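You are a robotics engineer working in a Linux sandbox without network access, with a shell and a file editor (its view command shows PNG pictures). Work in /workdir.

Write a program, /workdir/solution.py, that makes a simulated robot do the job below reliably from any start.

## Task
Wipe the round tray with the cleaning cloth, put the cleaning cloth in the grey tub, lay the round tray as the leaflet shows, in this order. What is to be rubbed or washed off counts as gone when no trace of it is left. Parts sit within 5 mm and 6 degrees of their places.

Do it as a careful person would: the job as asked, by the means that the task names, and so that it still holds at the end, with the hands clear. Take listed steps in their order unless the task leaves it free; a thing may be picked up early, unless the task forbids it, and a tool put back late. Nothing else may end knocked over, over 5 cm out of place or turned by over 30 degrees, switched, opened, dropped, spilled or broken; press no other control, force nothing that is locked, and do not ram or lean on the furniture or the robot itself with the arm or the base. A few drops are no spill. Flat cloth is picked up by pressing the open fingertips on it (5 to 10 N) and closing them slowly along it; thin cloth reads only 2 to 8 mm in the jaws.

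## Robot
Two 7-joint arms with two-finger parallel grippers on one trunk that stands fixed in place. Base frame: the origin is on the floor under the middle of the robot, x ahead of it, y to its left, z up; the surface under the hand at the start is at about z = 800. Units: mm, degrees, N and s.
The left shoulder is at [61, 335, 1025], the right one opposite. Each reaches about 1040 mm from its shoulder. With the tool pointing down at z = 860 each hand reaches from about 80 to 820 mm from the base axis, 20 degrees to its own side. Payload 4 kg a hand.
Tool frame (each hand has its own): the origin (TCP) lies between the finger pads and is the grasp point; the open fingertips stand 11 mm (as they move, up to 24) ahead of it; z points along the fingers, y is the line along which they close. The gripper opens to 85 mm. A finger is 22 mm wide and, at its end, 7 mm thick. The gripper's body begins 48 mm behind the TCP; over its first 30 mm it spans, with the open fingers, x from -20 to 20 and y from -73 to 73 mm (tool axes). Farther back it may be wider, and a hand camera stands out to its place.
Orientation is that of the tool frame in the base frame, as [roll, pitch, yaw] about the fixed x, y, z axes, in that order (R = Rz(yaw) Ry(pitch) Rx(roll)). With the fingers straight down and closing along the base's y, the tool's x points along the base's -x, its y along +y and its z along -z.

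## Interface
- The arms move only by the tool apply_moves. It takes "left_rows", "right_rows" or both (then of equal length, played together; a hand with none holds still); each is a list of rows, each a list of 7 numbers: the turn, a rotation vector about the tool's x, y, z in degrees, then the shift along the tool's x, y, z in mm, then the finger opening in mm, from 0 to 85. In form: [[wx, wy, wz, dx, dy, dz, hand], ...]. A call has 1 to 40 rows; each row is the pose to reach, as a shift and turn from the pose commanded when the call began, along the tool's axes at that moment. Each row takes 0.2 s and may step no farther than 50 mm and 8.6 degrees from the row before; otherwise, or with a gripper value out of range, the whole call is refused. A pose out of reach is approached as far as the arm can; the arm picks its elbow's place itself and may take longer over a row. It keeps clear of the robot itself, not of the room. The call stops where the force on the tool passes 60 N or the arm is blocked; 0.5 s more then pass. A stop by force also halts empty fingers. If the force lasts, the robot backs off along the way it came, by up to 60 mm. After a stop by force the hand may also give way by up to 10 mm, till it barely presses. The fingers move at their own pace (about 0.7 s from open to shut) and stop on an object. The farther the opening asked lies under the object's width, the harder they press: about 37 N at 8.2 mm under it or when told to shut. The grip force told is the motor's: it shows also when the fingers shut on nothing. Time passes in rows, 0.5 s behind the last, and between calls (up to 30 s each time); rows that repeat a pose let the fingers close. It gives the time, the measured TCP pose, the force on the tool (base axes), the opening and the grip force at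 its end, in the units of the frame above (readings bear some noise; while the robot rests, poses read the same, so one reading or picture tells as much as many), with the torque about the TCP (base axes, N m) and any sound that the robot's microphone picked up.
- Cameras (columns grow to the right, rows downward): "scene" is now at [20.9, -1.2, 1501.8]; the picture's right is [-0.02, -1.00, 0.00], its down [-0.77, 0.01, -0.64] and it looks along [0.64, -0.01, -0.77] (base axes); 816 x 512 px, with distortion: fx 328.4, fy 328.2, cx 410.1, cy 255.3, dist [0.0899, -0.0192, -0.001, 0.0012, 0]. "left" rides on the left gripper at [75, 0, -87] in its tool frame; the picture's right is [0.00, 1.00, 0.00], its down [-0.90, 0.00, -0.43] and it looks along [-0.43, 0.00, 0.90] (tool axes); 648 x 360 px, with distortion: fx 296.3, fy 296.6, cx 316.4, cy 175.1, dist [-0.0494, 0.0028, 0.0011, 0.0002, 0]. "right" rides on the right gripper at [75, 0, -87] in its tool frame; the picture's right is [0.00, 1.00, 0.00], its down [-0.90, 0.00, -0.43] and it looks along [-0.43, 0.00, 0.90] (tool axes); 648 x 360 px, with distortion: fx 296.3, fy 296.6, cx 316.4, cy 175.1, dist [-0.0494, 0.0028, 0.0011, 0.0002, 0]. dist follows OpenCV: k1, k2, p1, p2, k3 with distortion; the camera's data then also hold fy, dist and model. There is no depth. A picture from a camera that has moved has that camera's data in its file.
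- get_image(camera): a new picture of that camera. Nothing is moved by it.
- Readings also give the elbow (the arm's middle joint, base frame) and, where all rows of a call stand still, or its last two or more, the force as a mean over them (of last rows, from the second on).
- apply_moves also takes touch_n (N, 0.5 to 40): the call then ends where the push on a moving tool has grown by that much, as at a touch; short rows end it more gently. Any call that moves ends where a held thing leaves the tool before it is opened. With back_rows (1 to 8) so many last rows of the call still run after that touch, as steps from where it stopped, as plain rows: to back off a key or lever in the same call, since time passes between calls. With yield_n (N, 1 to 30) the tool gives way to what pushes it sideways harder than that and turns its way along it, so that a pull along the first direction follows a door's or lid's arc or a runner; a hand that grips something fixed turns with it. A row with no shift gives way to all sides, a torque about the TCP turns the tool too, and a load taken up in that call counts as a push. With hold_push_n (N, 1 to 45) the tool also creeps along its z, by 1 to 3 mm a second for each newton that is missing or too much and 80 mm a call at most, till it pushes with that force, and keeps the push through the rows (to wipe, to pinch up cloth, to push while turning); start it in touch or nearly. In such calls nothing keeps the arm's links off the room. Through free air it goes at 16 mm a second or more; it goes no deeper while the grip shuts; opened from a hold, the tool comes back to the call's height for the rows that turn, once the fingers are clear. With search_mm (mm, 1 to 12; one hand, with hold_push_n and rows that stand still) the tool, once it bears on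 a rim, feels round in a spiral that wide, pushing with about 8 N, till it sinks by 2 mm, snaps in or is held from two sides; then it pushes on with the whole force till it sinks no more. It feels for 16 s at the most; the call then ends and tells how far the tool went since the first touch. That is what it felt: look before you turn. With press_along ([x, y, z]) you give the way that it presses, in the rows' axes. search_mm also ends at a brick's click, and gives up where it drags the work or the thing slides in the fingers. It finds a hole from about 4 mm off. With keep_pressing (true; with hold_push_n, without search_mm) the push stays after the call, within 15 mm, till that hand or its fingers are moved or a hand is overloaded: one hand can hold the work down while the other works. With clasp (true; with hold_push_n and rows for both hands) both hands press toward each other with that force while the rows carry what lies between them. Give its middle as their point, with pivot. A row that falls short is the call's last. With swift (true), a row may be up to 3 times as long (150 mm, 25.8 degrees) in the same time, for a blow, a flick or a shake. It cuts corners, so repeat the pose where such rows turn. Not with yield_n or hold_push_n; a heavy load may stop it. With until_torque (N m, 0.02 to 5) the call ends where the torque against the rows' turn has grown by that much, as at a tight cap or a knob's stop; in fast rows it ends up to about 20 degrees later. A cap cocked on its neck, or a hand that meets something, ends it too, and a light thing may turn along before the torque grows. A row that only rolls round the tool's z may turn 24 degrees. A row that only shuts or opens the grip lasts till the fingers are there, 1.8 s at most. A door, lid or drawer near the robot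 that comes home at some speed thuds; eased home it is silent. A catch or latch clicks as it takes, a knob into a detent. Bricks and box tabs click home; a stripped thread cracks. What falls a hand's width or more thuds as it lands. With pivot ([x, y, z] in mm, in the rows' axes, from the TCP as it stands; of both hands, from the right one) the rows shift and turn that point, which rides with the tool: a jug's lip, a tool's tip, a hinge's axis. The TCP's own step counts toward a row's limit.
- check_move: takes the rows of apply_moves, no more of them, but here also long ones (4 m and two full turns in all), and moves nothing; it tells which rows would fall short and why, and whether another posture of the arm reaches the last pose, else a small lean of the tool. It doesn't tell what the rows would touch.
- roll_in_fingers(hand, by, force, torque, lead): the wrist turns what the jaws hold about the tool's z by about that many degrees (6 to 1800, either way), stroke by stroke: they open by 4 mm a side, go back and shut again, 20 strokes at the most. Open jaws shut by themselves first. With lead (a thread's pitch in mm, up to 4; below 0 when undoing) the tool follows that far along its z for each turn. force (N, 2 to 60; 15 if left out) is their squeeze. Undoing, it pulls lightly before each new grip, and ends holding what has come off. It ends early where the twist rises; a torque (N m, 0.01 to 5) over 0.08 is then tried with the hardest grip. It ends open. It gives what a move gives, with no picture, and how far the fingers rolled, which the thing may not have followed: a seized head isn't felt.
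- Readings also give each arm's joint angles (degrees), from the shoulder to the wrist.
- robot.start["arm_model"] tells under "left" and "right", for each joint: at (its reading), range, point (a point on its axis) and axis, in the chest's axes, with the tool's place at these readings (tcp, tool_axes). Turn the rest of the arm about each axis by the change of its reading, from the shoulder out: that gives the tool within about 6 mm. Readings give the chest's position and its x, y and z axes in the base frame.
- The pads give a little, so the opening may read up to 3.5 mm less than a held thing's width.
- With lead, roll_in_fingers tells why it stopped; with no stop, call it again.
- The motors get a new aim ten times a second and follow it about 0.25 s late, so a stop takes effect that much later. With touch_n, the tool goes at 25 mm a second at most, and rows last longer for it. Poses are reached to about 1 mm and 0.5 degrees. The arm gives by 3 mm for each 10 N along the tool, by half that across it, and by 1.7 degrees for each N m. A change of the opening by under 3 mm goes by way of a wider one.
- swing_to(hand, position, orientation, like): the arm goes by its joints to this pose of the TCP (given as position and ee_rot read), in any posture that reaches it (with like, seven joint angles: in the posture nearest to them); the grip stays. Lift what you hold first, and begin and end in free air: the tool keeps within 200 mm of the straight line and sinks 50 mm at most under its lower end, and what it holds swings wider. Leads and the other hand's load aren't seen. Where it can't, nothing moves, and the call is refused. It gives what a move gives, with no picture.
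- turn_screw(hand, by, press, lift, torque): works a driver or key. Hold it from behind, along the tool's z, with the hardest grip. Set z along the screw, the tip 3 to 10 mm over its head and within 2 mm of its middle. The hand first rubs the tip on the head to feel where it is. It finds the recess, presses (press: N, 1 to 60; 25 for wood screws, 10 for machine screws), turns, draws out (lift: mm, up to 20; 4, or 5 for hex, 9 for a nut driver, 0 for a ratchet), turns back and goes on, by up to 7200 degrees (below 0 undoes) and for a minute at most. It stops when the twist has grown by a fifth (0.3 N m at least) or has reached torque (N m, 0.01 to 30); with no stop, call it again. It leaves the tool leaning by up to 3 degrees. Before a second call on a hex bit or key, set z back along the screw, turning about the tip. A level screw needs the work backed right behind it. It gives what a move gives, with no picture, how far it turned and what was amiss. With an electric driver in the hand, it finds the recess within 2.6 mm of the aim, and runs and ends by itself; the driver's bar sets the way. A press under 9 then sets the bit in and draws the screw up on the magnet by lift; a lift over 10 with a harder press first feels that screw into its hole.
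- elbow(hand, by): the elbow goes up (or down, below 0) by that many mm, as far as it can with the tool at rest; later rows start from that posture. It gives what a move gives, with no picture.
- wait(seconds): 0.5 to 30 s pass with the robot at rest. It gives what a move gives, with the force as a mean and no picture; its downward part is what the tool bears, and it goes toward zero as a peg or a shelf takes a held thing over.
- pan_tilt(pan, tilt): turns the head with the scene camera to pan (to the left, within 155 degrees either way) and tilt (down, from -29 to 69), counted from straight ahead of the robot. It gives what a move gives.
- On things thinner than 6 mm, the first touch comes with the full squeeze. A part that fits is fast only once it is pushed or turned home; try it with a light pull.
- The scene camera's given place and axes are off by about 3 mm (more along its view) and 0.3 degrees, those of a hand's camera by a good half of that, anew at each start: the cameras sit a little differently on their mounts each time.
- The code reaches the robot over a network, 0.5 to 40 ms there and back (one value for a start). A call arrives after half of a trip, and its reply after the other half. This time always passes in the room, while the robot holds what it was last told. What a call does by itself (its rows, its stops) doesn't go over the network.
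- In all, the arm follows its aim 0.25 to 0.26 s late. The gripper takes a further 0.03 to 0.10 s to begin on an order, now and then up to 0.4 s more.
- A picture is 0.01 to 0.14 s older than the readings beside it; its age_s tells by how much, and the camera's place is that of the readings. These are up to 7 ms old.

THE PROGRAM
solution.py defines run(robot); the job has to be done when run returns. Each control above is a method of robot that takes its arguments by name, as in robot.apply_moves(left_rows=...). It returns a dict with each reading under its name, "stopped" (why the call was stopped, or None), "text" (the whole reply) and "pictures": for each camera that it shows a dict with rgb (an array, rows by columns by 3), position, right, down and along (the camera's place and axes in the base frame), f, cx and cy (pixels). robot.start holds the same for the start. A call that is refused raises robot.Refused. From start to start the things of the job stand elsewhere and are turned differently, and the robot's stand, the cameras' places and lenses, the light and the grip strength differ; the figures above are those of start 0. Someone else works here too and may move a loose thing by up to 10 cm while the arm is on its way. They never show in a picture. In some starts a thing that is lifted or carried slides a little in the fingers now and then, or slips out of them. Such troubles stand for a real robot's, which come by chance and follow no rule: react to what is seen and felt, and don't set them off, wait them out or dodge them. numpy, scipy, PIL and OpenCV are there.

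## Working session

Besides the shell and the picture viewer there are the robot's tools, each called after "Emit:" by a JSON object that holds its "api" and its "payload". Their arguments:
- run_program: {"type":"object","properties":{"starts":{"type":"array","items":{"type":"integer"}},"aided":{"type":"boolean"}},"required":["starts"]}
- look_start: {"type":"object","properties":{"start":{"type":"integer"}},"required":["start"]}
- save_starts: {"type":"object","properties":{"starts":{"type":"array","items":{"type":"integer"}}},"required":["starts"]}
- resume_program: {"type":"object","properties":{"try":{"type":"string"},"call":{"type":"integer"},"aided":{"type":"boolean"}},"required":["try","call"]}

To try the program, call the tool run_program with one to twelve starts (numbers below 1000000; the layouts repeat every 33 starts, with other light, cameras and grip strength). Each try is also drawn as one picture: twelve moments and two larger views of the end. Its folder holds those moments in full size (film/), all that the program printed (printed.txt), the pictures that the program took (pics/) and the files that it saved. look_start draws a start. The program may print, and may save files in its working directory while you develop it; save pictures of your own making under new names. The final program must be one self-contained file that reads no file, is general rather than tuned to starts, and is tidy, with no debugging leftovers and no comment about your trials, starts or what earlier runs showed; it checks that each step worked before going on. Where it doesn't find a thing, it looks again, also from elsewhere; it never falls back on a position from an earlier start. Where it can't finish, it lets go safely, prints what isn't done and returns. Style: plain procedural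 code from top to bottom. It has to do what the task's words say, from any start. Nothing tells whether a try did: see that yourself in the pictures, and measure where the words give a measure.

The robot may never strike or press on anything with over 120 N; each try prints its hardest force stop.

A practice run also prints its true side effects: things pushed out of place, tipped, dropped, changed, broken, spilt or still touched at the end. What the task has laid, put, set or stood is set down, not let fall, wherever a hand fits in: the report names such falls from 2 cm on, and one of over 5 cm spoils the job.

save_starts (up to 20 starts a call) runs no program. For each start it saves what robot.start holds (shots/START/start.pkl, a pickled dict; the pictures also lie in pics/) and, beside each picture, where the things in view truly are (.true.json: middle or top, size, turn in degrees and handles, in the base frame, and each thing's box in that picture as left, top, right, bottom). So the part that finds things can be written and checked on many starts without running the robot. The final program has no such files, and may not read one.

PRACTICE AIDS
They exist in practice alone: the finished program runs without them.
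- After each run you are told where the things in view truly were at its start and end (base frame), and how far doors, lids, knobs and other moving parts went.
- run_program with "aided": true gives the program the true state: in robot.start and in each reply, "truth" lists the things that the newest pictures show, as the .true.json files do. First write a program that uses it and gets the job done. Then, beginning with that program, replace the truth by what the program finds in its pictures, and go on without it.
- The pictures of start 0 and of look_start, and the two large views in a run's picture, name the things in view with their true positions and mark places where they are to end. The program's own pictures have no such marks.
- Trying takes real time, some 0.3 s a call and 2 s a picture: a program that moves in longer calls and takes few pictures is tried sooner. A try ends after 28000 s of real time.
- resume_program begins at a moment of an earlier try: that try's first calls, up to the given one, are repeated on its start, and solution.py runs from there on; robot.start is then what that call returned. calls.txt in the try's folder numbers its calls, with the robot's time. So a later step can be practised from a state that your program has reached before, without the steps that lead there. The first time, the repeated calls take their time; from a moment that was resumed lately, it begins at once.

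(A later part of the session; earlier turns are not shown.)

Emit:
{"api": "run_program", "payload": {"starts": [33,41,37,42,44,48,52,38], "aided": true}}

```text
start 33: the program ran to its end; ended at 378 s after 237 calls; force stops 0; side effects: none; picture: runs/014_start33/film.png
truly, at the start (base frame, mm): cleaning cloth middle [736.0, -196.0, 818.0]; round tray middle [742.0, -195.0, 815.0], turned -90.0 degrees; cloth tub top [495.0, -261.0, 804.0], turned -89.0 degrees; coaster middle [389.0, 30.0, 810.0], turned -90.0 degrees; tooth beaker middle [481.0, 30.0, 848.0], turned -90.0 degrees; coaster middle [389.0, -60.0, 810.0], turned -90.0 degrees; tooth beaker middle [481.0, -60.0, 848.0], turned -90.0 degrees; oblong soap dish middle [571.0, 145.0, 806.0], turned 77.0 degrees; wrapped soap middle [389.0, 113.0, 815.0], turned -90.0 degrees; cotton pad jar middle [571.0, 325.0, 830.0], turned -92.0 degrees; jar lid middle [481.0, 154.0, 819.0], turned 119.0 degrees; grey tub middle [495.0, -261.0, 827.0], turned -89.0 degrees; steel service tray middle [435.0, 75.0, 807.0], turned -90.0 degrees
truly, at the end (base frame, mm): cleaning cloth middle [517.0, -264.0, 819.0]; round tray middle [742.0, -195.0, 815.0], turned -90.0 degrees; cloth tub top [495.0, -261.0, 804.0], turned -89.0 degrees; coaster middle [792.0, -241.0, 811.0], turned -102.0 degrees; tooth beaker middle [793.0, -149.0, 854.0], turned -149.0 degrees; coaster middle [792.0, -149.0, 811.0], turned -41.0 degrees; tooth beaker middle [792.0, -241.0, 854.0], turned -126.0 degrees; oblong soap dish middle [692.0, -154.0, 811.0], turned 90.0 degrees; wrapped soap middle [691.0, -155.0, 821.0], turned -90.0 degrees; cotton pad jar middle [690.0, -251.0, 835.0], turned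 -127.0 degrees; jar lid middle [690.0, -251.0, 873.0], turned 106.0 degrees; grey tub middle [495.0, -261.0, 827.0], turned -89.0 degrees; squeegee middle [653.0, 718.0, 812.0], turned 90.0 degrees
truly, parts that move: amenity box lid turns from 0 (shut) to 100 (open) degrees: -0 at the start, -0 to -0 on the way, -0 at the end; towel ring turns from 0 (shut) to 100 (open) degrees: 0 at the start, 0 to 0 on the way, 0 at the end; basin stopper slides from 0 (shut) to 13 (open) mm: 13 at the start, 13 to 13 on the way, 13 at the end; right cupboard door turns from 0 (shut) to 100 (open) degrees: 0 at the start, 0 to 0 on the way, 0 at the end

start 41: the program ran to its end; ended at 375 s after 228 calls; force stops 0; side effects: none; picture: runs/014_start41/film.png
truly, at the start (base frame, mm): cleaning cloth middle [686.0, -146.0, 818.0]; round tray middle [692.0, -145.0, 815.0], turned -90.0 degrees; cloth tub top [428.0, -201.0, 804.0], turned -85.0 degrees; coaster middle [333.0, 115.0, 810.0], turned -32.0 degrees; tooth beaker middle [394.0, 335.0, 844.0], turned -137.0 degrees; coaster middle [339.0, -10.0, 810.0], turned -90.0 degrees; tooth beaker middle [431.0, -10.0, 848.0], turned -90.0 degrees; oblong soap dish middle [527.0, 288.0, 806.0], turned -112.0 degrees; wrapped soap middle [355.0, 207.0, 815.0], turned 0.0 degrees; cotton pad jar middle [526.0, 164.0, 830.0], turned -71.0 degrees; jar lid middle [431.0, 165.0, 819.0], turned -90.0 degrees; grey tub middle [428.0, -201.0, 827.0], turned -85.0 degrees; steel service tray middle [385.0, 125.0, 807.0], turned -90.0 degrees
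truly, at the end (base frame, mm): cleaning cloth middle [443.0, -201.0, 818.0]; round tray middle [692.0, -145.0, 815.0], turned -90.0 degrees; cloth tub top [428.0, -201.0, 804.0], turned -85.0 degrees; coaster middle [742.0, -98.0, 811.0], turned -20.0 degrees; tooth beaker middle [742.0, -192.0, 854.0], turned -161.0 degrees; coaster middle [743.0, -192.0, 811.0], turned -114.0 degrees; tooth beaker middle [742.0, -98.0, 854.0], turned -102.0 degrees; oblong soap dish middle [643.0, -105.0, 811.0], turned -90.0 degrees; wrapped soap middle [643.0, -105.0, 821.0], turned -90.0 degrees; cotton pad jar middle [643.0, -201.0, 835.0], turned -58.0 degrees; jar lid middle [642.0, -201.0, 873.0], turned -126.0 degrees; grey tub middle [428.0, -201.0, 827.0], turned -85.0 degrees; squeegee middle [603.0, 768.0, 812.0], turned 90.0 degrees
truly, parts that move: amenity box lid turns from 0 (shut) to 100 (open) degrees: -0 at the start, -0 to -0 on the way, -0 at the end; towel ring turns from 0 (shut) to 100 (open) degrees: 0 at the start, 0 to 0 on the way, 0 at the end; basin stopper slides from 0 (shut) to 13 (open) mm: 13 at the start, 13 to 13 on the way, 13 at the end; right cupboard door turns from 0 (shut) to 100 (open) degrees: 0 at the start, 0 to 0 on the way, 0 at the end

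start 37: the program ran to its end; ended at 444 s after 255 calls; force stops 0; side effects: none; picture: runs/014_start37/film.png
truly, at the start (base frame, mm): cleaning cloth middle [686.0, -146.0, 818.0]; round tray middle [692.0, -145.0, 815.0], turned -90.0 degrees; cloth tub top [382.0, -191.0, 804.0], turned -85.0 degrees; coaster middle [312.0, 130.0, 810.0], turned 1.0 degrees; tooth beaker middle [518.0, 212.0, 844.0], turned 58.0 degrees; coaster middle [362.0, -15.0, 810.0], turned -38.0 degrees; tooth beaker middle [522.0, 101.0, 844.0], turned 156.0 degrees; oblong soap dish middle [348.0, 274.0, 810.0], turned -89.0 degrees; wrapped soap middle [412.0, 82.0, 815.0], turned -177.0 degrees; cotton pad jar middle [422.0, 265.0, 834.0], turned -90.0 degrees; jar lid middle [422.0, 175.0, 819.0], turned -90.0 degrees; steel service tray middle [375.0, 135.0, 807.0], turned -90.0 degrees; grey tub middle [382.0, -191.0, 827.0], turned -85.0 degrees
truly, at the end (base frame, mm): cleaning cloth middle [392.0, -191.0, 817.0]; round tray middle [692.0, -145.0, 815.0], turned -90.0 degrees; cloth tub top [382.0, -191.0, 804.0], turned -85.0 degrees; coaster middle [743.0, -98.0, 811.0], turned 25.0 degrees; tooth beaker middle [742.0, -192.0, 854.0], turned 58.0 degrees; coaster middle [742.0, -191.0, 811.0], turned -99.0 degrees; tooth beaker middle [742.0, -98.0, 854.0], turned 132.0 degrees; oblong soap dish middle [644.0, -105.0, 811.0], turned -90.0 degrees; wrapped soap middle [644.0, -105.0, 821.0], turned -90.0 degrees; cotton pad jar middle [643.0, -199.0, 835.0], turned -116.0 degrees; jar lid middle [641.0, -199.0, 873.0], turned -102.0 degrees; grey tub middle [382.0, -191.0, 827.0], turned -85.0 degrees; squeegee middle [603.0, 768.0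, 812.0], turned 90.0 degrees
truly, parts that move: amenity box lid turns from 0 (shut) to 100 (open) degrees: -0 at the start, -0 to -0 on the way, -0 at the end; towel ring turns from 0 (shut) to 100 (open) degrees: 0 at the start, 0 to 0 on the way, 0 at the end; right cupboard door turns from 0 (shut) to 100 (open) degrees: 0 at the start, 0 to 0 on the way, 0 at the end; basin stopper slides from 0 (shut) to 13 (open) mm: 13 at the start, 13 to 13 on the way, 13 at the end

start 42: the program ran to its end; ended at 579 s after 329 calls; force stops 0; side effects: none; picture: runs/014_start42/film.png
truly, at the start (base frame, mm): cleaning cloth middle [686.0, -146.0, 818.0]; round tray middle [692.0, -145.0, 815.0], turned -90.0 degrees; cloth tub top [378.0, -212.0, 804.0], turned -84.0 degrees; coaster middle [330.0, 133.0, 810.0], turned -105.0 degrees; tooth beaker middle [405.0, 378.0, 844.0], turned 66.0 degrees; coaster middle [339.0, -10.0, 810.0], turned -90.0 degrees; tooth beaker middle [433.0, 155.0, 848.0], turned 169.0 degrees; oblong soap dish middle [339.0, 255.0, 810.0], turned -90.0 degrees; wrapped soap middle [516.0, 218.0, 811.0], turned 80.0 degrees; cotton pad jar middle [431.0, 255.0, 834.0], turned -90.0 degrees; jar lid middle [527.0, 112.0, 815.0], turned 54.0 degrees; grey tub middle [378.0, -212.0, 827.0], turned -84.0 degrees; steel service tray middle [385.0, 125.0, 807.0], turned -90.0 degrees
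truly, at the end (base frame, mm): cleaning cloth middle [388.0, -213.0, 817.0]; round tray middle [692.0, -145.0, 815.0], turned -90.0 degrees; cloth tub top [378.0, -212.0, 804.0], turned -84.0 degrees; coaster middle [744.0, -98.0, 811.0], turned -81.0 degrees; tooth beaker middle [745.0, -191.0, 854.0], turned 54.0 degrees; coaster middle [745.0, -190.0, 811.0], turned 174.0 degrees; tooth beaker middle [745.0, -99.0, 854.0], turned 145.0 degrees; oblong soap dish middle [646.0, -104.0, 811.0], turned -90.0 degrees; wrapped soap middle [647.0, -105.0, 821.0], turned -90.0 degrees; cotton pad jar middle [644.0, -200.0, 835.0], turned -139.0 degrees; jar lid middle [643.0, -200.0, 873.0], turned 56.0 degrees; grey tub middle [378.0, -212.0, 827.0], turned -84.0 degrees; squeegee middle [603.0, 768.0, 812.0], turned 90.0 degrees
truly, parts that move: amenity box lid turns from 0 (shut) to 100 (open) degrees: -0 at the start, -0 to -0 on the way, -0 at the end; towel ring turns from 0 (shut) to 100 (open) degrees: 0 at the start, 0 to 0 on the way, 0 at the end; right cupboard door turns from 0 (shut) to 100 (open) degrees: 0 at the start, 0 to 0 on the way, 0 at the end; basin stopper slides from 0 (shut) to 13 (open) mm: 13 at the start, 13 to 13 on the way, 13 at the end

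start 44: the program ran to its end; ended at 432 s after 275 calls; force stops 0; side effects: none; picture: runs/014_start44/film.png
truly, at the start (base frame, mm): cleaning cloth middle [686.0, -46.0, 818.0]; round tray middle [692.0, -45.0, 815.0], turned -90.0 degrees; cloth tub top [410.0, -110.0, 804.0], turned -100.0 degrees; coaster middle [342.0, 192.0, 810.0], turned 53.0 degrees; tooth beaker middle [431.0, 180.0, 848.0], turned -90.0 degrees; coaster middle [339.0, 90.0, 810.0], turned -90.0 degrees; tooth beaker middle [450.0, 90.0, 848.0], turned -148.0 degrees; oblong soap dish middle [446.0, 269.0, 810.0], turned -106.0 degrees; wrapped soap middle [374.0, 369.0, 815.0], turned -83.0 degrees; cotton pad jar middle [528.0, 314.0, 830.0], turned 180.0 degrees; jar lid middle [464.0, 513.0, 815.0], turned -36.0 degrees; grey tub middle [410.0, -110.0, 827.0], turned -100.0 degrees; steel service tray middle [385.0, 225.0, 807.0], turned -90.0 degrees
truly, at the end (base frame, mm): cleaning cloth middle [414.0, -113.0, 818.0]; round tray middle [692.0, -45.0, 815.0], turned -90.0 degrees; cloth tub top [410.0, -110.0, 804.0], turned -100.0 degrees; coaster middle [743.0, 1.0, 811.0], turned 76.0 degrees; tooth beaker middle [743.0, -91.0, 854.0], turned -102.0 degrees; coaster middle [743.0, -91.0, 811.0], turned -99.0 degrees; tooth beaker middle [741.0, 1.0, 854.0], turned 161.0 degrees; oblong soap dish middle [643.0, -6.0, 811.0], turned -90.0 degrees; wrapped soap middle [643.0, -6.0, 821.0], turned -90.0 degrees; cotton pad jar middle [644.0, -99.0, 835.0], turned 179.0 degrees; jar lid middle [643.0, -99.0, 873.0], turned -154.0 degrees; grey tub middle [410.0, -110.0, 827.0], turned -100.0 degrees
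truly, parts that move: amenity box lid turns from 0 (shut) to 100 (open) degrees: -0 at the start, -0 to -0 on the way, -0 at the end; towel ring turns from 0 (shut) to 100 (open) degrees: 0 at the start, 0 to 0 on the way, 0 at the end; basin stopper slides from 0 (shut) to 13 (open) mm: 13 at the start, 13 to 13 on the way, 13 at the end; right cupboard door turns from 0 (shut) to 100 (open) degrees: 0 at the start, 0 to 0 on the way, 0 at the end; top drawer slides from 0 (shut) to 380 (open) mm: 0 at the start, 0 to 0 on the way, 0 at the end

start 48: the program ran to its end; ended at 825 s after 335 calls; force stops 0; side effects: none; picture: runs/014_start48/film.png
truly, at the start (base frame, mm): cleaning cloth middle [686.0, -45.0, 818.0]; round tray middle [692.0, -45.0, 815.0], turned -90.0 degrees; cloth tub top [402.0, -67.0, 804.0], turned -102.0 degrees; coaster middle [519.0, 381.0, 806.0], turned 24.0 degrees; tooth beaker middle [427.0, 235.0, 848.0], turned -89.0 degrees; coaster middle [411.0, 136.0, 810.0], turned 12.0 degrees; tooth beaker middle [346.0, 222.0, 848.0], turned 13.0 degrees; oblong soap dish middle [332.0, 409.0, 810.0], turned -89.0 degrees; wrapped soap middle [333.0, 317.0, 815.0], turned -89.0 degrees; cotton pad jar middle [400.0, 414.0, 834.0], turned -178.0 degrees; jar lid middle [425.0, 320.0, 819.0], turned -89.0 degrees; steel service tray middle [380.0, 279.0, 807.0], turned -89.0 degrees; grey tub middle [402.0, -67.0, 827.0], turned -102.0 degrees
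truly, at the end (base frame, mm): cleaning cloth middle [413.0, -71.0, 817.0]; round tray middle [692.0, -45.0, 815.0], turned -90.0 degrees; cloth tub top [402.0, -67.0, 804.0], turned -102.0 degrees; coaster middle [519.0, 381.0, 806.0], turned 24.0 degrees; tooth beaker middle [743.0, 2.0, 849.0], turned -88.0 degrees; coaster middle [411.0, 136.0, 810.0], turned 12.0 degrees; tooth beaker middle [742.0, -91.0, 849.0], turned 1.0 degrees; oblong soap dish middle [332.0, 409.0, 810.0], turned -89.0 degrees; wrapped soap middle [642.0, -6.0, 816.0], turned -90.0 degrees; cotton pad jar middle [400.0, 414.0, 834.0], turned -178.0 degrees; jar lid middle [645.0, -99.0, 820.0], turned -144.0 degrees; steel service tray middle [380.0, 279.0, 807.0], turned -89.0 degrees
truly, parts that move: amenity box lid turns from 0 (shut) to 100 (open) degrees: -0 at the start, -0 to -0 on the way, -0 at the end; towel ring turns from 0 (shut) to 100 (open) degrees: 0 at the start, 0 to 0 on the way, 0 at the end

start 52: the program ran to its end; ended at 415 s after 258 calls; force stops 0; side effects: none; picture: runs/014_start52/film.png
truly, at the start (base frame, mm): cleaning cloth middle [736.0, -145.0, 818.0]; round tray middle [742.0, -145.0, 815.0], turned -90.0 degrees; cloth tub top [436.0, -223.0, 804.0], turned -91.0 degrees; coaster middle [381.0, 87.0, 810.0], turned -179.0 degrees; tooth beaker middle [578.0, 187.0, 844.0], turned -147.0 degrees; coaster middle [482.0, 135.0, 810.0], turned -149.0 degrees; tooth beaker middle [481.0, -10.0, 848.0], turned -90.0 degrees; oblong soap dish middle [389.0, 255.0, 810.0], turned -90.0 degrees; wrapped soap middle [556.0, -89.0, 811.0], turned 101.0 degrees; cotton pad jar middle [491.0, 356.0, 830.0], turned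 -83.0 degrees; jar lid middle [369.0, 165.0, 819.0], turned 97.0 degrees; steel service tray middle [435.0, 125.0, 807.0], turned -90.0 degrees; grey tub middle [436.0, -223.0, 827.0], turned -91.0 degrees
truly, at the end (base frame, mm): cleaning cloth middle [449.0, -225.0, 817.0]; round tray middle [742.0, -145.0, 815.0], turned -90.0 degrees; cloth tub top [436.0, -223.0, 804.0], turned -91.0 degrees; coaster middle [791.0, -193.0, 811.0], turned 49.0 degrees; tooth beaker middle [791.0, -192.0, 854.0], turned -147.0 degrees; coaster middle [792.0, -97.0, 811.0], turned -148.0 degrees; tooth beaker middle [794.0, -97.0, 854.0], turned -115.0 degrees; oblong soap dish middle [694.0, -104.0, 811.0], turned -90.0 degrees; wrapped soap middle [694.0, -104.0, 821.0], turned -90.0 degrees; cotton pad jar middle [691.0, -200.0, 835.0], turned -156.0 degrees; jar lid middle [691.0, -200.0, 873.0], turned 86.0 degrees; grey tub middle [436.0, -223.0, 827.0], turned -91.0 degrees; squeegee middle [653.0, 768.0, 812.0], turned 90.0 degrees
truly, parts that move: amenity box lid turns from 0 (shut) to 100 (open) degrees: -0 at the start, -0 to -0 on the way, -0 at the end; towel ring turns from 0 (shut) to 100 (open) degrees: 0 at the start, 0 to 0 on the way, 0 at the end; top drawer slides from 0 (shut) to 380 (open) mm: 0 at the start, 0 to 0 on the way, 0 at the end; right cupboard door turns from 0 (shut) to 100 (open) degrees: 0 at the start, 0 to 0 on the way, 0 at the end; basin stopper slides from 0 (shut) to 13 (open) mm: 13 at the start, 13 to 13 on the way, 13 at the end

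start 38: the program ran to its end; ended at 364 s after 227 calls; force stops 0; side effects: none; picture: runs/014_start38/film.png
truly, at the start (base frame, mm): cleaning cloth middle [736.0, -196.0, 818.0]; round tray middle [742.0, -195.0, 815.0], turned -90.0 degrees; cloth tub top [439.0, -243.0, 804.0], turned -93.0 degrees; coaster middle [579.0, 25.0, 806.0], turned 55.0 degrees; tooth beaker middle [481.0, 30.0, 848.0], turned -90.0 degrees; coaster middle [389.0, -60.0, 810.0], turned -90.0 degrees; tooth beaker middle [481.0, -60.0, 848.0], turned -90.0 degrees; oblong soap dish middle [389.0, 205.0, 810.0], turned -90.0 degrees; wrapped soap middle [405.0, 29.0, 815.0], turned -61.0 degrees; cotton pad jar middle [448.0, 108.0, 834.0], turned 174.0 degrees; jar lid middle [365.0, 315.0, 815.0], turned 26.0 degrees; grey tub middle [439.0, -243.0, 827.0], turned -93.0 degrees; steel service tray middle [435.0, 75.0, 807.0], turned -90.0 degrees; towel ring middle [260.0, -250.0, 670.0], turned to 0.0 degrees (shut 0.0, open 100.0)
truly, at the end (base frame, mm): cleaning cloth middle [443.0, -244.0, 817.0]; round tray middle [742.0, -195.0, 815.0], turned -90.0 degrees; cloth tub top [439.0, -243.0, 804.0], turned -93.0 degrees; coaster middle [793.0, -241.0, 811.0], turned -65.0 degrees; tooth beaker middle [792.0, -150.0, 854.0], turned -149.0 degrees; coaster middle [792.0, -149.0, 811.0], turned -18.0 degrees; tooth beaker middle [793.0, -242.0, 854.0], turned -114.0 degrees; oblong soap dish middle [693.0, -154.0, 811.0], turned -90.0 degrees; wrapped soap middle [692.0, -154.0, 821.0], turned -90.0 degrees; cotton pad jar middle [695.0, -251.0, 835.0], turned 102.0 degrees; jar lid middle [695.0, -251.0, 873.0], turned -35.0 degrees; grey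 tub middle [439.0, -243.0, 827.0], turned -93.0 degrees; squeegee middle [653.0, 718.0, 812.0], turned 90.0 degrees
truly, parts that move: towel ring turns from 0 (shut) to 100 (open) degrees: 0 at the start, 0 to 0 on the way, 0 at the end; amenity box lid turns from 0 (shut) to 100 (open) degrees: -0 at the start, -0 to -0 on the way, -0 at the end; basin stopper slides from 0 (shut) to 13 (open) mm: 13 at the start, 13 to 13 on the way, 13 at the end
```

```bash
cd /workdir && ls && wc -l src/*.py && cat build.sh
```

```text
base.py
build.sh
cam.py
e1.py
e2.py
e3.py
e4.py
geo.py
lay.py
leaf.py
lib0.py
log.txt
m1.py
mont.py
off.py
pics
runs
sh.py
shots
solution.py
src
start0
t1.py
t2.py
t3.py
t4.py
t5.py
truth.py
v
x1.py
x2.py
   61 src/a_head.py
  190 src/b_see.py
  118 src/c_move.py
  156 src/d_plan.py
  110 src/e_find.py
  238 src/f_job.py
   52 src/z_dev.py
  925 total
#!/bin/bash
cd /workdir; cat src/a_head.py src/b_see.py src/c_move.py src/d_plan.py src/e_find.py src/f_job.py > solution.py
if [ "$1" = dev ]; then echo '_WRAP="confirm survey calibrate find_cloth count_specks plan_next pick_up held_part set_down carry_height transfer"' >> solution.py; cat src/z_dev.py >> solution.py; [ -n "$2" ] && cat $2 >> solution.py; fi
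python -c "import ast;ast.parse(open('solution.py').read())" && wc -l solution.py
```

```bash
cd /workdir && cat src/a_head.py src/b_see.py
```

```text
"""Wipe the round tray, put the cloth in the grey tub and lay the tray as the leaflet shows."""
from itertools import product

import cv2
import numpy as np
from scipy import fft
from scipy.ndimage import map_coordinates
from scipy.spatial.transform import Rotation

UP = np.array([0.0, 0.0, 1.0])
COUNTER = 800.0
CAMERA = np.array([75.0, 0.0, -87.0])
SHOULDER = {"left": np.array([61.0, 335.0, 1025.0]), "right": np.array([61.0, -335.0, 1025.0])}

# Weights on log(R, G, B): an edge counts where this mix falls from the inside to the outside.
# Glare on the steel can outshine the white parts, so a CONTRAST edge counts either way.
DARK, CONTRAST = (-0.33, -0.33, -0.33), (0.33, 0.33, 0.33)
TEAL, NOT_TEAL = (-2.0, 1.3, 0.7), (2.0, -1.3, -0.7)
LEMON, GOLD = (-1.4, 2.3, -0.8), (0.3, 0.7, -1.0)
RED, BLUE = (1.2, -1.4, -0.3), (-1.0, -0.2, 1.2)

# Half length, half width, corner radius and height of each kind of thing.
SHAPE = {
    "tray": (151, 151, 151, 30), "steel": (185, 100, 12, 14), "tub": (105, 75, 14, 55),
    "coaster": (31.3, 31.3, 31.3, 11.3), "beaker": (28.8, 28.8, 28.8, 88), "jar": (27, 27, 27, 60),
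    "lid": (27, 27, 27, 31), "dish": (40, 28, 7, 12.7), "soap": (30, 20, 3, 22),
}
# The edges that a thing shows: inset from its outline, height over its foot, colour.
EDGES = {
    "tray": [(1.5, 29, DARK)],
    "steel": [(0, 13, BLUE)],
    "tub": [(0, 55, BLUE), (3.5, 55, DARK)],
    "coaster": [(0.2, 11, CONTRAST), (3.6, 11, DARK)],
    "beaker": [(0, 88, TEAL), (3, 88, NOT_TEAL)],
    "jar": [(0, 60, CONTRAST), (3.5, 60, DARK)],
    "lid": [(-0.2, 10.5, RED), (19.5, 30, GOLD)],
    "dish": [(0, 12.7, CONTRAST), (4, 12.7, DARK)],
    "soap": [(0.2, 19.5, LEMON)],
}
# Ways to grip a part: place and closing direction in its frame, width, height of the contact and of the tips.
GRIPS = {
    "coaster": [((0, 0), None, 62.6, 7, 2)],
    "beaker": [((0, 0), None, 57.6, 84, 62)],
    "jar": [((0, 0), None, 54, 45, 26)],
    "lid": [((0, 0), None, 15, 23, 13)],
    "soap": [((0, 0), 90, 40, 17, 11), ((0, 0), 0, 60, 17, 11)],
    "dish": [((0, 0), 90, 56, 8, 2)] + [((x, 0), 0, 4, 9, 5.5) for x in (-38, 38)]
            + [((0, y), 90, 4, 9, 5.5) for y in (-26, 26)],
}
# The leaflet's plan, stage by stage: kind, place from the tray's middle and height over the tray's floor.
LEAFLET = [
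    [("jar", -50, -55, 0), ("dish", -50, 40, 0), ("coaster", 50, 46, 0), ("coaster", 50, -46, 0)],
    [("lid", -50, -55, 52.7), ("soap", -50, 40, 5)],
    [("beaker", 50, 46, 5), ("beaker", 50, -46, 5)],
]
LEAFLET_YAW = -90.0
RESTS_ON = {"lid": "jar", "soap": "dish", "beaker": "coaster"}
PARTS = ["lid", "soap", "beaker", "beaker", "dish", "jar", "coaster", "coaster"]
FLOOR = {"tray": 5.0, "steel": 4.0, "tub": 4.0}
TRAVEL = 940.0
PARK = {"left": np.array([330.0, 640.0, 1120.0, 0.0, 18.0]), "right": np.array([400.0, -450.0, 1094.0, 0.0, 18.0])}


# ---------------------------------------------------------------- geometry

def about_z(yaw):
    return Rotation.from_euler("z", yaw, degrees=True).as_matrix()


def wrap(angle, period=360.0):
    return (angle + period / 2) % period - period / 2


def is_round(kind):
    return SHAPE[kind][0] == SHAPE[kind][2]


def thing(kind, foot, yaw=0.0):
    return {"kind": kind, "foot": np.array(foot, float), "yaw": float(yaw)}


def outline(kind, inset=0.0, count=64):
    """Points along a thing's outline in its own frame, and their outward normals."""
    a, b, r = SHAPE[kind][:3]
    if is_round(kind):
        t = np.linspace(0, 2 * np.pi, count, endpoint=False)
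        normals = np.c_[np.cos(t), np.sin(t), 0 * t]
        return normals * (r - inset), normals
    points, normals = [], []
    for along, out, half, far in ((0, 1, a, b), (1, 0, b, a)):
        for s in np.linspace(r - half, half - r, round(count / 2 * half / (a + b))):
            for side in (-1, 1):
                normals.append(side * np.eye(3)[out])
                points.append(s * np.eye(3)[along] + (far - inset) * normals[-1])
    return np.array(points), np.array(normals)


def beside(item, points):
    """Level distance of points from a thing's outline, below zero inside it."""
    a, b, r = SHAPE[item["kind"]][:3]
    q = np.abs((points - item["foot"]) @ about_z(item["yaw"]))[..., :2] - [a - r, b - r]
    return np.linalg.norm(np.maximum(q, 0), axis=-1) + np.minimum(q.max(axis=-1), 0) - r


def fingertip(opening):
    """How far the fingertips stand ahead of the TCP."""
    return np.interp(opening, [10, 25, 40, 55, 70, 85], [24.2, 23.8, 22.5, 20.1, 16.3, 11.0])


def finger_sections(opening):
    """Cuts through one finger from its tip back: half width, inner and outer side, z."""
    tip, inner = fingertip(opening), opening / 2
    return np.array([(11, inner, inner + 7, tip), (11, inner, inner + 13, tip - 7),
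                     (14, inner, inner + 16, tip - 39), (15, inner - 3, inner + 34, tip - 45),
                     (20, 0, 68, -85)])


# ---------------------------------------------------------------- seeing

def project(view, points):
    """Pixel columns and rows of points in the base frame."""
    q = (points - view["position"]) @ view["axes"].T
    x, y = q[..., 0] / np.maximum(q[..., 2], 1), q[..., 1] / np.maximum(q[..., 2], 1)
    k1, k2, p1, p2, k3 = view["dist"]
    r2 = np.minimum(x * x + y * y, 3)
    gain = 1 + r2 * (k1 + r2 * (k2 + r2 * k3))
    return (view["f"] * (x * gain + 2 * p1 * x * y + p2 * (r2 + 2 * x * x)) + view["cx"],
            view["fy"] * (y * gain + p1 * (r2 + 2 * y * y) + 2 * p2 * x * y) + view["cy"])


def make_view(picture, tool=None, shift=(0, 0, 0)):
    """A picture ready for matching; "free" marks the pixels that the fingers do not hide."""
    u, _, v = np.linalg.svd(np.array([picture["right"], picture["down"], picture["along"]], float))
    view = {key: picture[key] for key in ("f", "cx", "cy")}
    view.update(axes=u @ v, position=np.array(picture["position"], float) + shift,
                fy=picture.get("fy", picture["f"]), dist=picture.get("dist", [0] * 5))
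    view["log"] = cv2.GaussianBlur(np.log(np.asarray(picture["rgb"], np.float32) + 20), (0, 0), 0.6)
    free = np.zeros(view["log"].shape[:2], np.uint8)
    free[3:-3, 3:-3] = 1
    if tool is not None:
        cuts = finger_sections(tool["width"])
        for side in (-1, 1):
            for pair in (cuts[:3], cuts[2:4], [cuts[3], (18, 25, 68, -55)]):
                corners = np.array([(sx * x, side * y, z) for x, y0, y1, z in pair
                                    for y in (y0, y1) for sx in (-1, 1)])
                pixels = np.transpose(project(view, tool["at"] + corners @ tool["axes"].T))
                cv2.fillConvexPoly(free, cv2.convexHull(pixels.astype(np.int32)), 0)
        free = cv2.erode(free, np.ones((7, 7), np.uint8))
    view["free"] = free.astype(np.float32)
    return view


def mix(view, colour):
    if colour not in view:
        view[colour] = view["log"] @ np.float32(colour)
    return view[colour]


def plan_grid(middle, half, step):
    xs, ys = (np.arange(-round(h / step), round(h / step) + 1) * step for h in half)
    return np.stack(np.meshgrid(middle[0] + xs, middle[1] + ys, [0.0], indexing="ij"), -1)[:, :, 0]


def from_above(view, image, grid, z):
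    """The picture as it would lie on the level plane at height z."""
    u, v = project(view, grid + z * UP)
    return cv2.remap(image, u.astype(np.float32), v.astype(np.float32), cv2.INTER_LINEAR)


def search(kind, views, middle, half, z, count=1):
    """The places within middle +- half where the views best show a thing of this kind."""
    size = SHAPE[kind][0] if is_round(kind) else np.hypot(*SHAPE[kind][:2])
    step = 1.5 if size < 60 else 3.0
    pad = int(size / step) + 2
    grid = plan_grid(middle, np.add(half, pad * step), step)
    padded = [fft.next_fast_len(n) for n in grid.shape[:2]]
    inner = np.s_[:grid.shape[0] - 2 * pad, :grid.shape[1] - 2 * pad]

    def stencil(inset, yaw, power):
        points, normals = (p @ about_z(yaw).T for p in outline(kind, inset, 160))
        marks = np.zeros(padded, np.complex64)
        values = (-normals[:, 0] - 1j * normals[:, 1]) ** power if power else 1
        np.add.at(marks, tuple(np.round(points[:, :2] / step + pad).astype(int).T), values)
        return fft.fft2(marks).conj() / len(points) / len(EDGES[kind])

    slopes, seen = [], 0
    for view in views:
        pixel = np.linalg.norm(view["position"] - [*middle[:2], z]) / view["f"]
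        slopes.append([])
        for inset, height, colour in EDGES[kind]:
            image = cv2.GaussianBlur(mix(view, colour), (0, 0), max(0.3, 0.4 * step / pixel))
            flat, free = (from_above(view, i, grid, z + height) for i in (image, view["free"]))
            dx, dy = np.gradient(flat * np.float32(max(1, pixel / step)))
            slope = (dx + 1j * dy) / np.sqrt(dx * dx + dy * dy + 0.03 ** 2)
            slopes[-1].append(fft.fft2(free * slope ** (1 + (colour == CONTRAST)), padded))
            seen = seen + fft.ifft2(fft.fft2(free, padded) * stencil(inset, 0, 0)).real[inner]
    yaws = [0.0] if is_round(kind) else np.arange(-180, 0, np.degrees(2.5 * step / size))
    slack = cv2.getStructuringElement(cv2.MORPH_ELLIPSE, (2 * round(4.5 / step) + 1,) * 2)
    maps = []
    for yaw in yaws:
        stencils = [stencil(inset, yaw, 1 + (colour == CONTRAST)) for inset, _, colour in EDGES[kind]]
        matches = [fft.ifft2(sum(f * s for f, s in zip(fields, stencils))).real[inner] for fields in slopes]
        maps.append(sum(0.2 * m + 0.8 * cv2.dilate(m.copy(), slack) for m in matches))
    best = np.max(maps, axis=0) / np.maximum(seen, 0.5 if len(views) == 1 else 1.3)
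    turn, grid, found = np.argmax(maps, axis=0), grid[pad:-pad, pad:-pad], []
    for _ in range(count):
        cell = np.unravel_index(best.argmax(), best.shape)
        found.append(dict(thing(kind, grid[cell] + z * UP, yaws[turn[cell]]), score=float(best[cell])))
        best[np.linalg.norm(grid - grid[cell], axis=2) < 25] = -1
    return found


def edge_scores(item, views, changes, gap):
    """How well the edges fit for each change (x, y, z, lean about x, lean about y, yaw) of a thing."""
    kind = item["kind"]
    turns = Rotation.from_euler("zyx", changes[:, :2:-1] + [item["yaw"], 0, 0], degrees=True).as_matrix()
    middle = EDGES[kind][0][1] * UP
    total, seen = 0, 0
    for view in views:
        pixel = np.linalg.norm(view["position"] - item["foot"] - middle) / view["f"]
        for inset, height, colour in EDGES[kind]:
            points, normals = outline(kind, inset, 72)
            if colour == LEMON:  # a block's outline runs along its foot on the side that faces the camera
                toward = (view["position"] - item["foot"]) @ about_z(item["yaw"]) - points
                height = np.where((toward * normals).sum(axis=1, keepdims=True) > 0, 3, height)
            pair = points + height * UP - middle + np.multiply.outer([-gap * pixel, gap * pixel], normals)
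            u, v = project(view, pair[:, None] @ turns.transpose(0, 2, 1) + changes[:, None, :3] + item["foot"] + middle)
            inside, outside = map_coordinates(mix(view, colour), [v, u], order=1)
            free = map_coordinates(view["free"], [v[1], u[1]], order=1)
            fall = np.tanh((inside - outside) / 0.25)
            total = total + (np.maximum(fall, -0.6 * fall * (colour == CONTRAST)) * free).mean(axis=1)
            seen = seen + free.mean(axis=1)
    return total / np.maximum(seen, 0.3 * len(EDGES[kind]))


def refine(item, views, spread):
    """Fit a thing's edges closely; spread gives the doubt in x, y, z, lean about x and y, and yaw."""
    spread = np.array(spread, float) * [1, 1, 1, 1, 1, not is_round(item["kind"])] + 1e-4
    random = np.random.default_rng(0)
    mean, cover = np.zeros(6), np.eye(6)
    for gap in np.geomspace(2.0, 0.9, 14):
        draws = random.multivariate_normal(mean, cover, 240)
        merit = edge_scores(item, views, draws * spread, gap) - 0.002 * (draws ** 2).sum(axis=1)
        best = draws[np.argsort(-merit)[:30]]
        cover = 0.3 * cover + 0.7 * (best - mean).T @ (best - mean) / len(best)
        mean = best.mean(axis=0)
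    change = mean * spread
    lean = Rotation.from_euler("yx", change[4:2:-1], degrees=True)
    middle = EDGES[item["kind"]][0][1] * UP
    fitted = thing(item["kind"], item["foot"] + change[:3] + middle - lean.apply(middle), item["yaw"] + change[5])
    return dict(fitted, lean=lean, score=float(edge_scores(item, views, change[None], 1.2)[0]))
```

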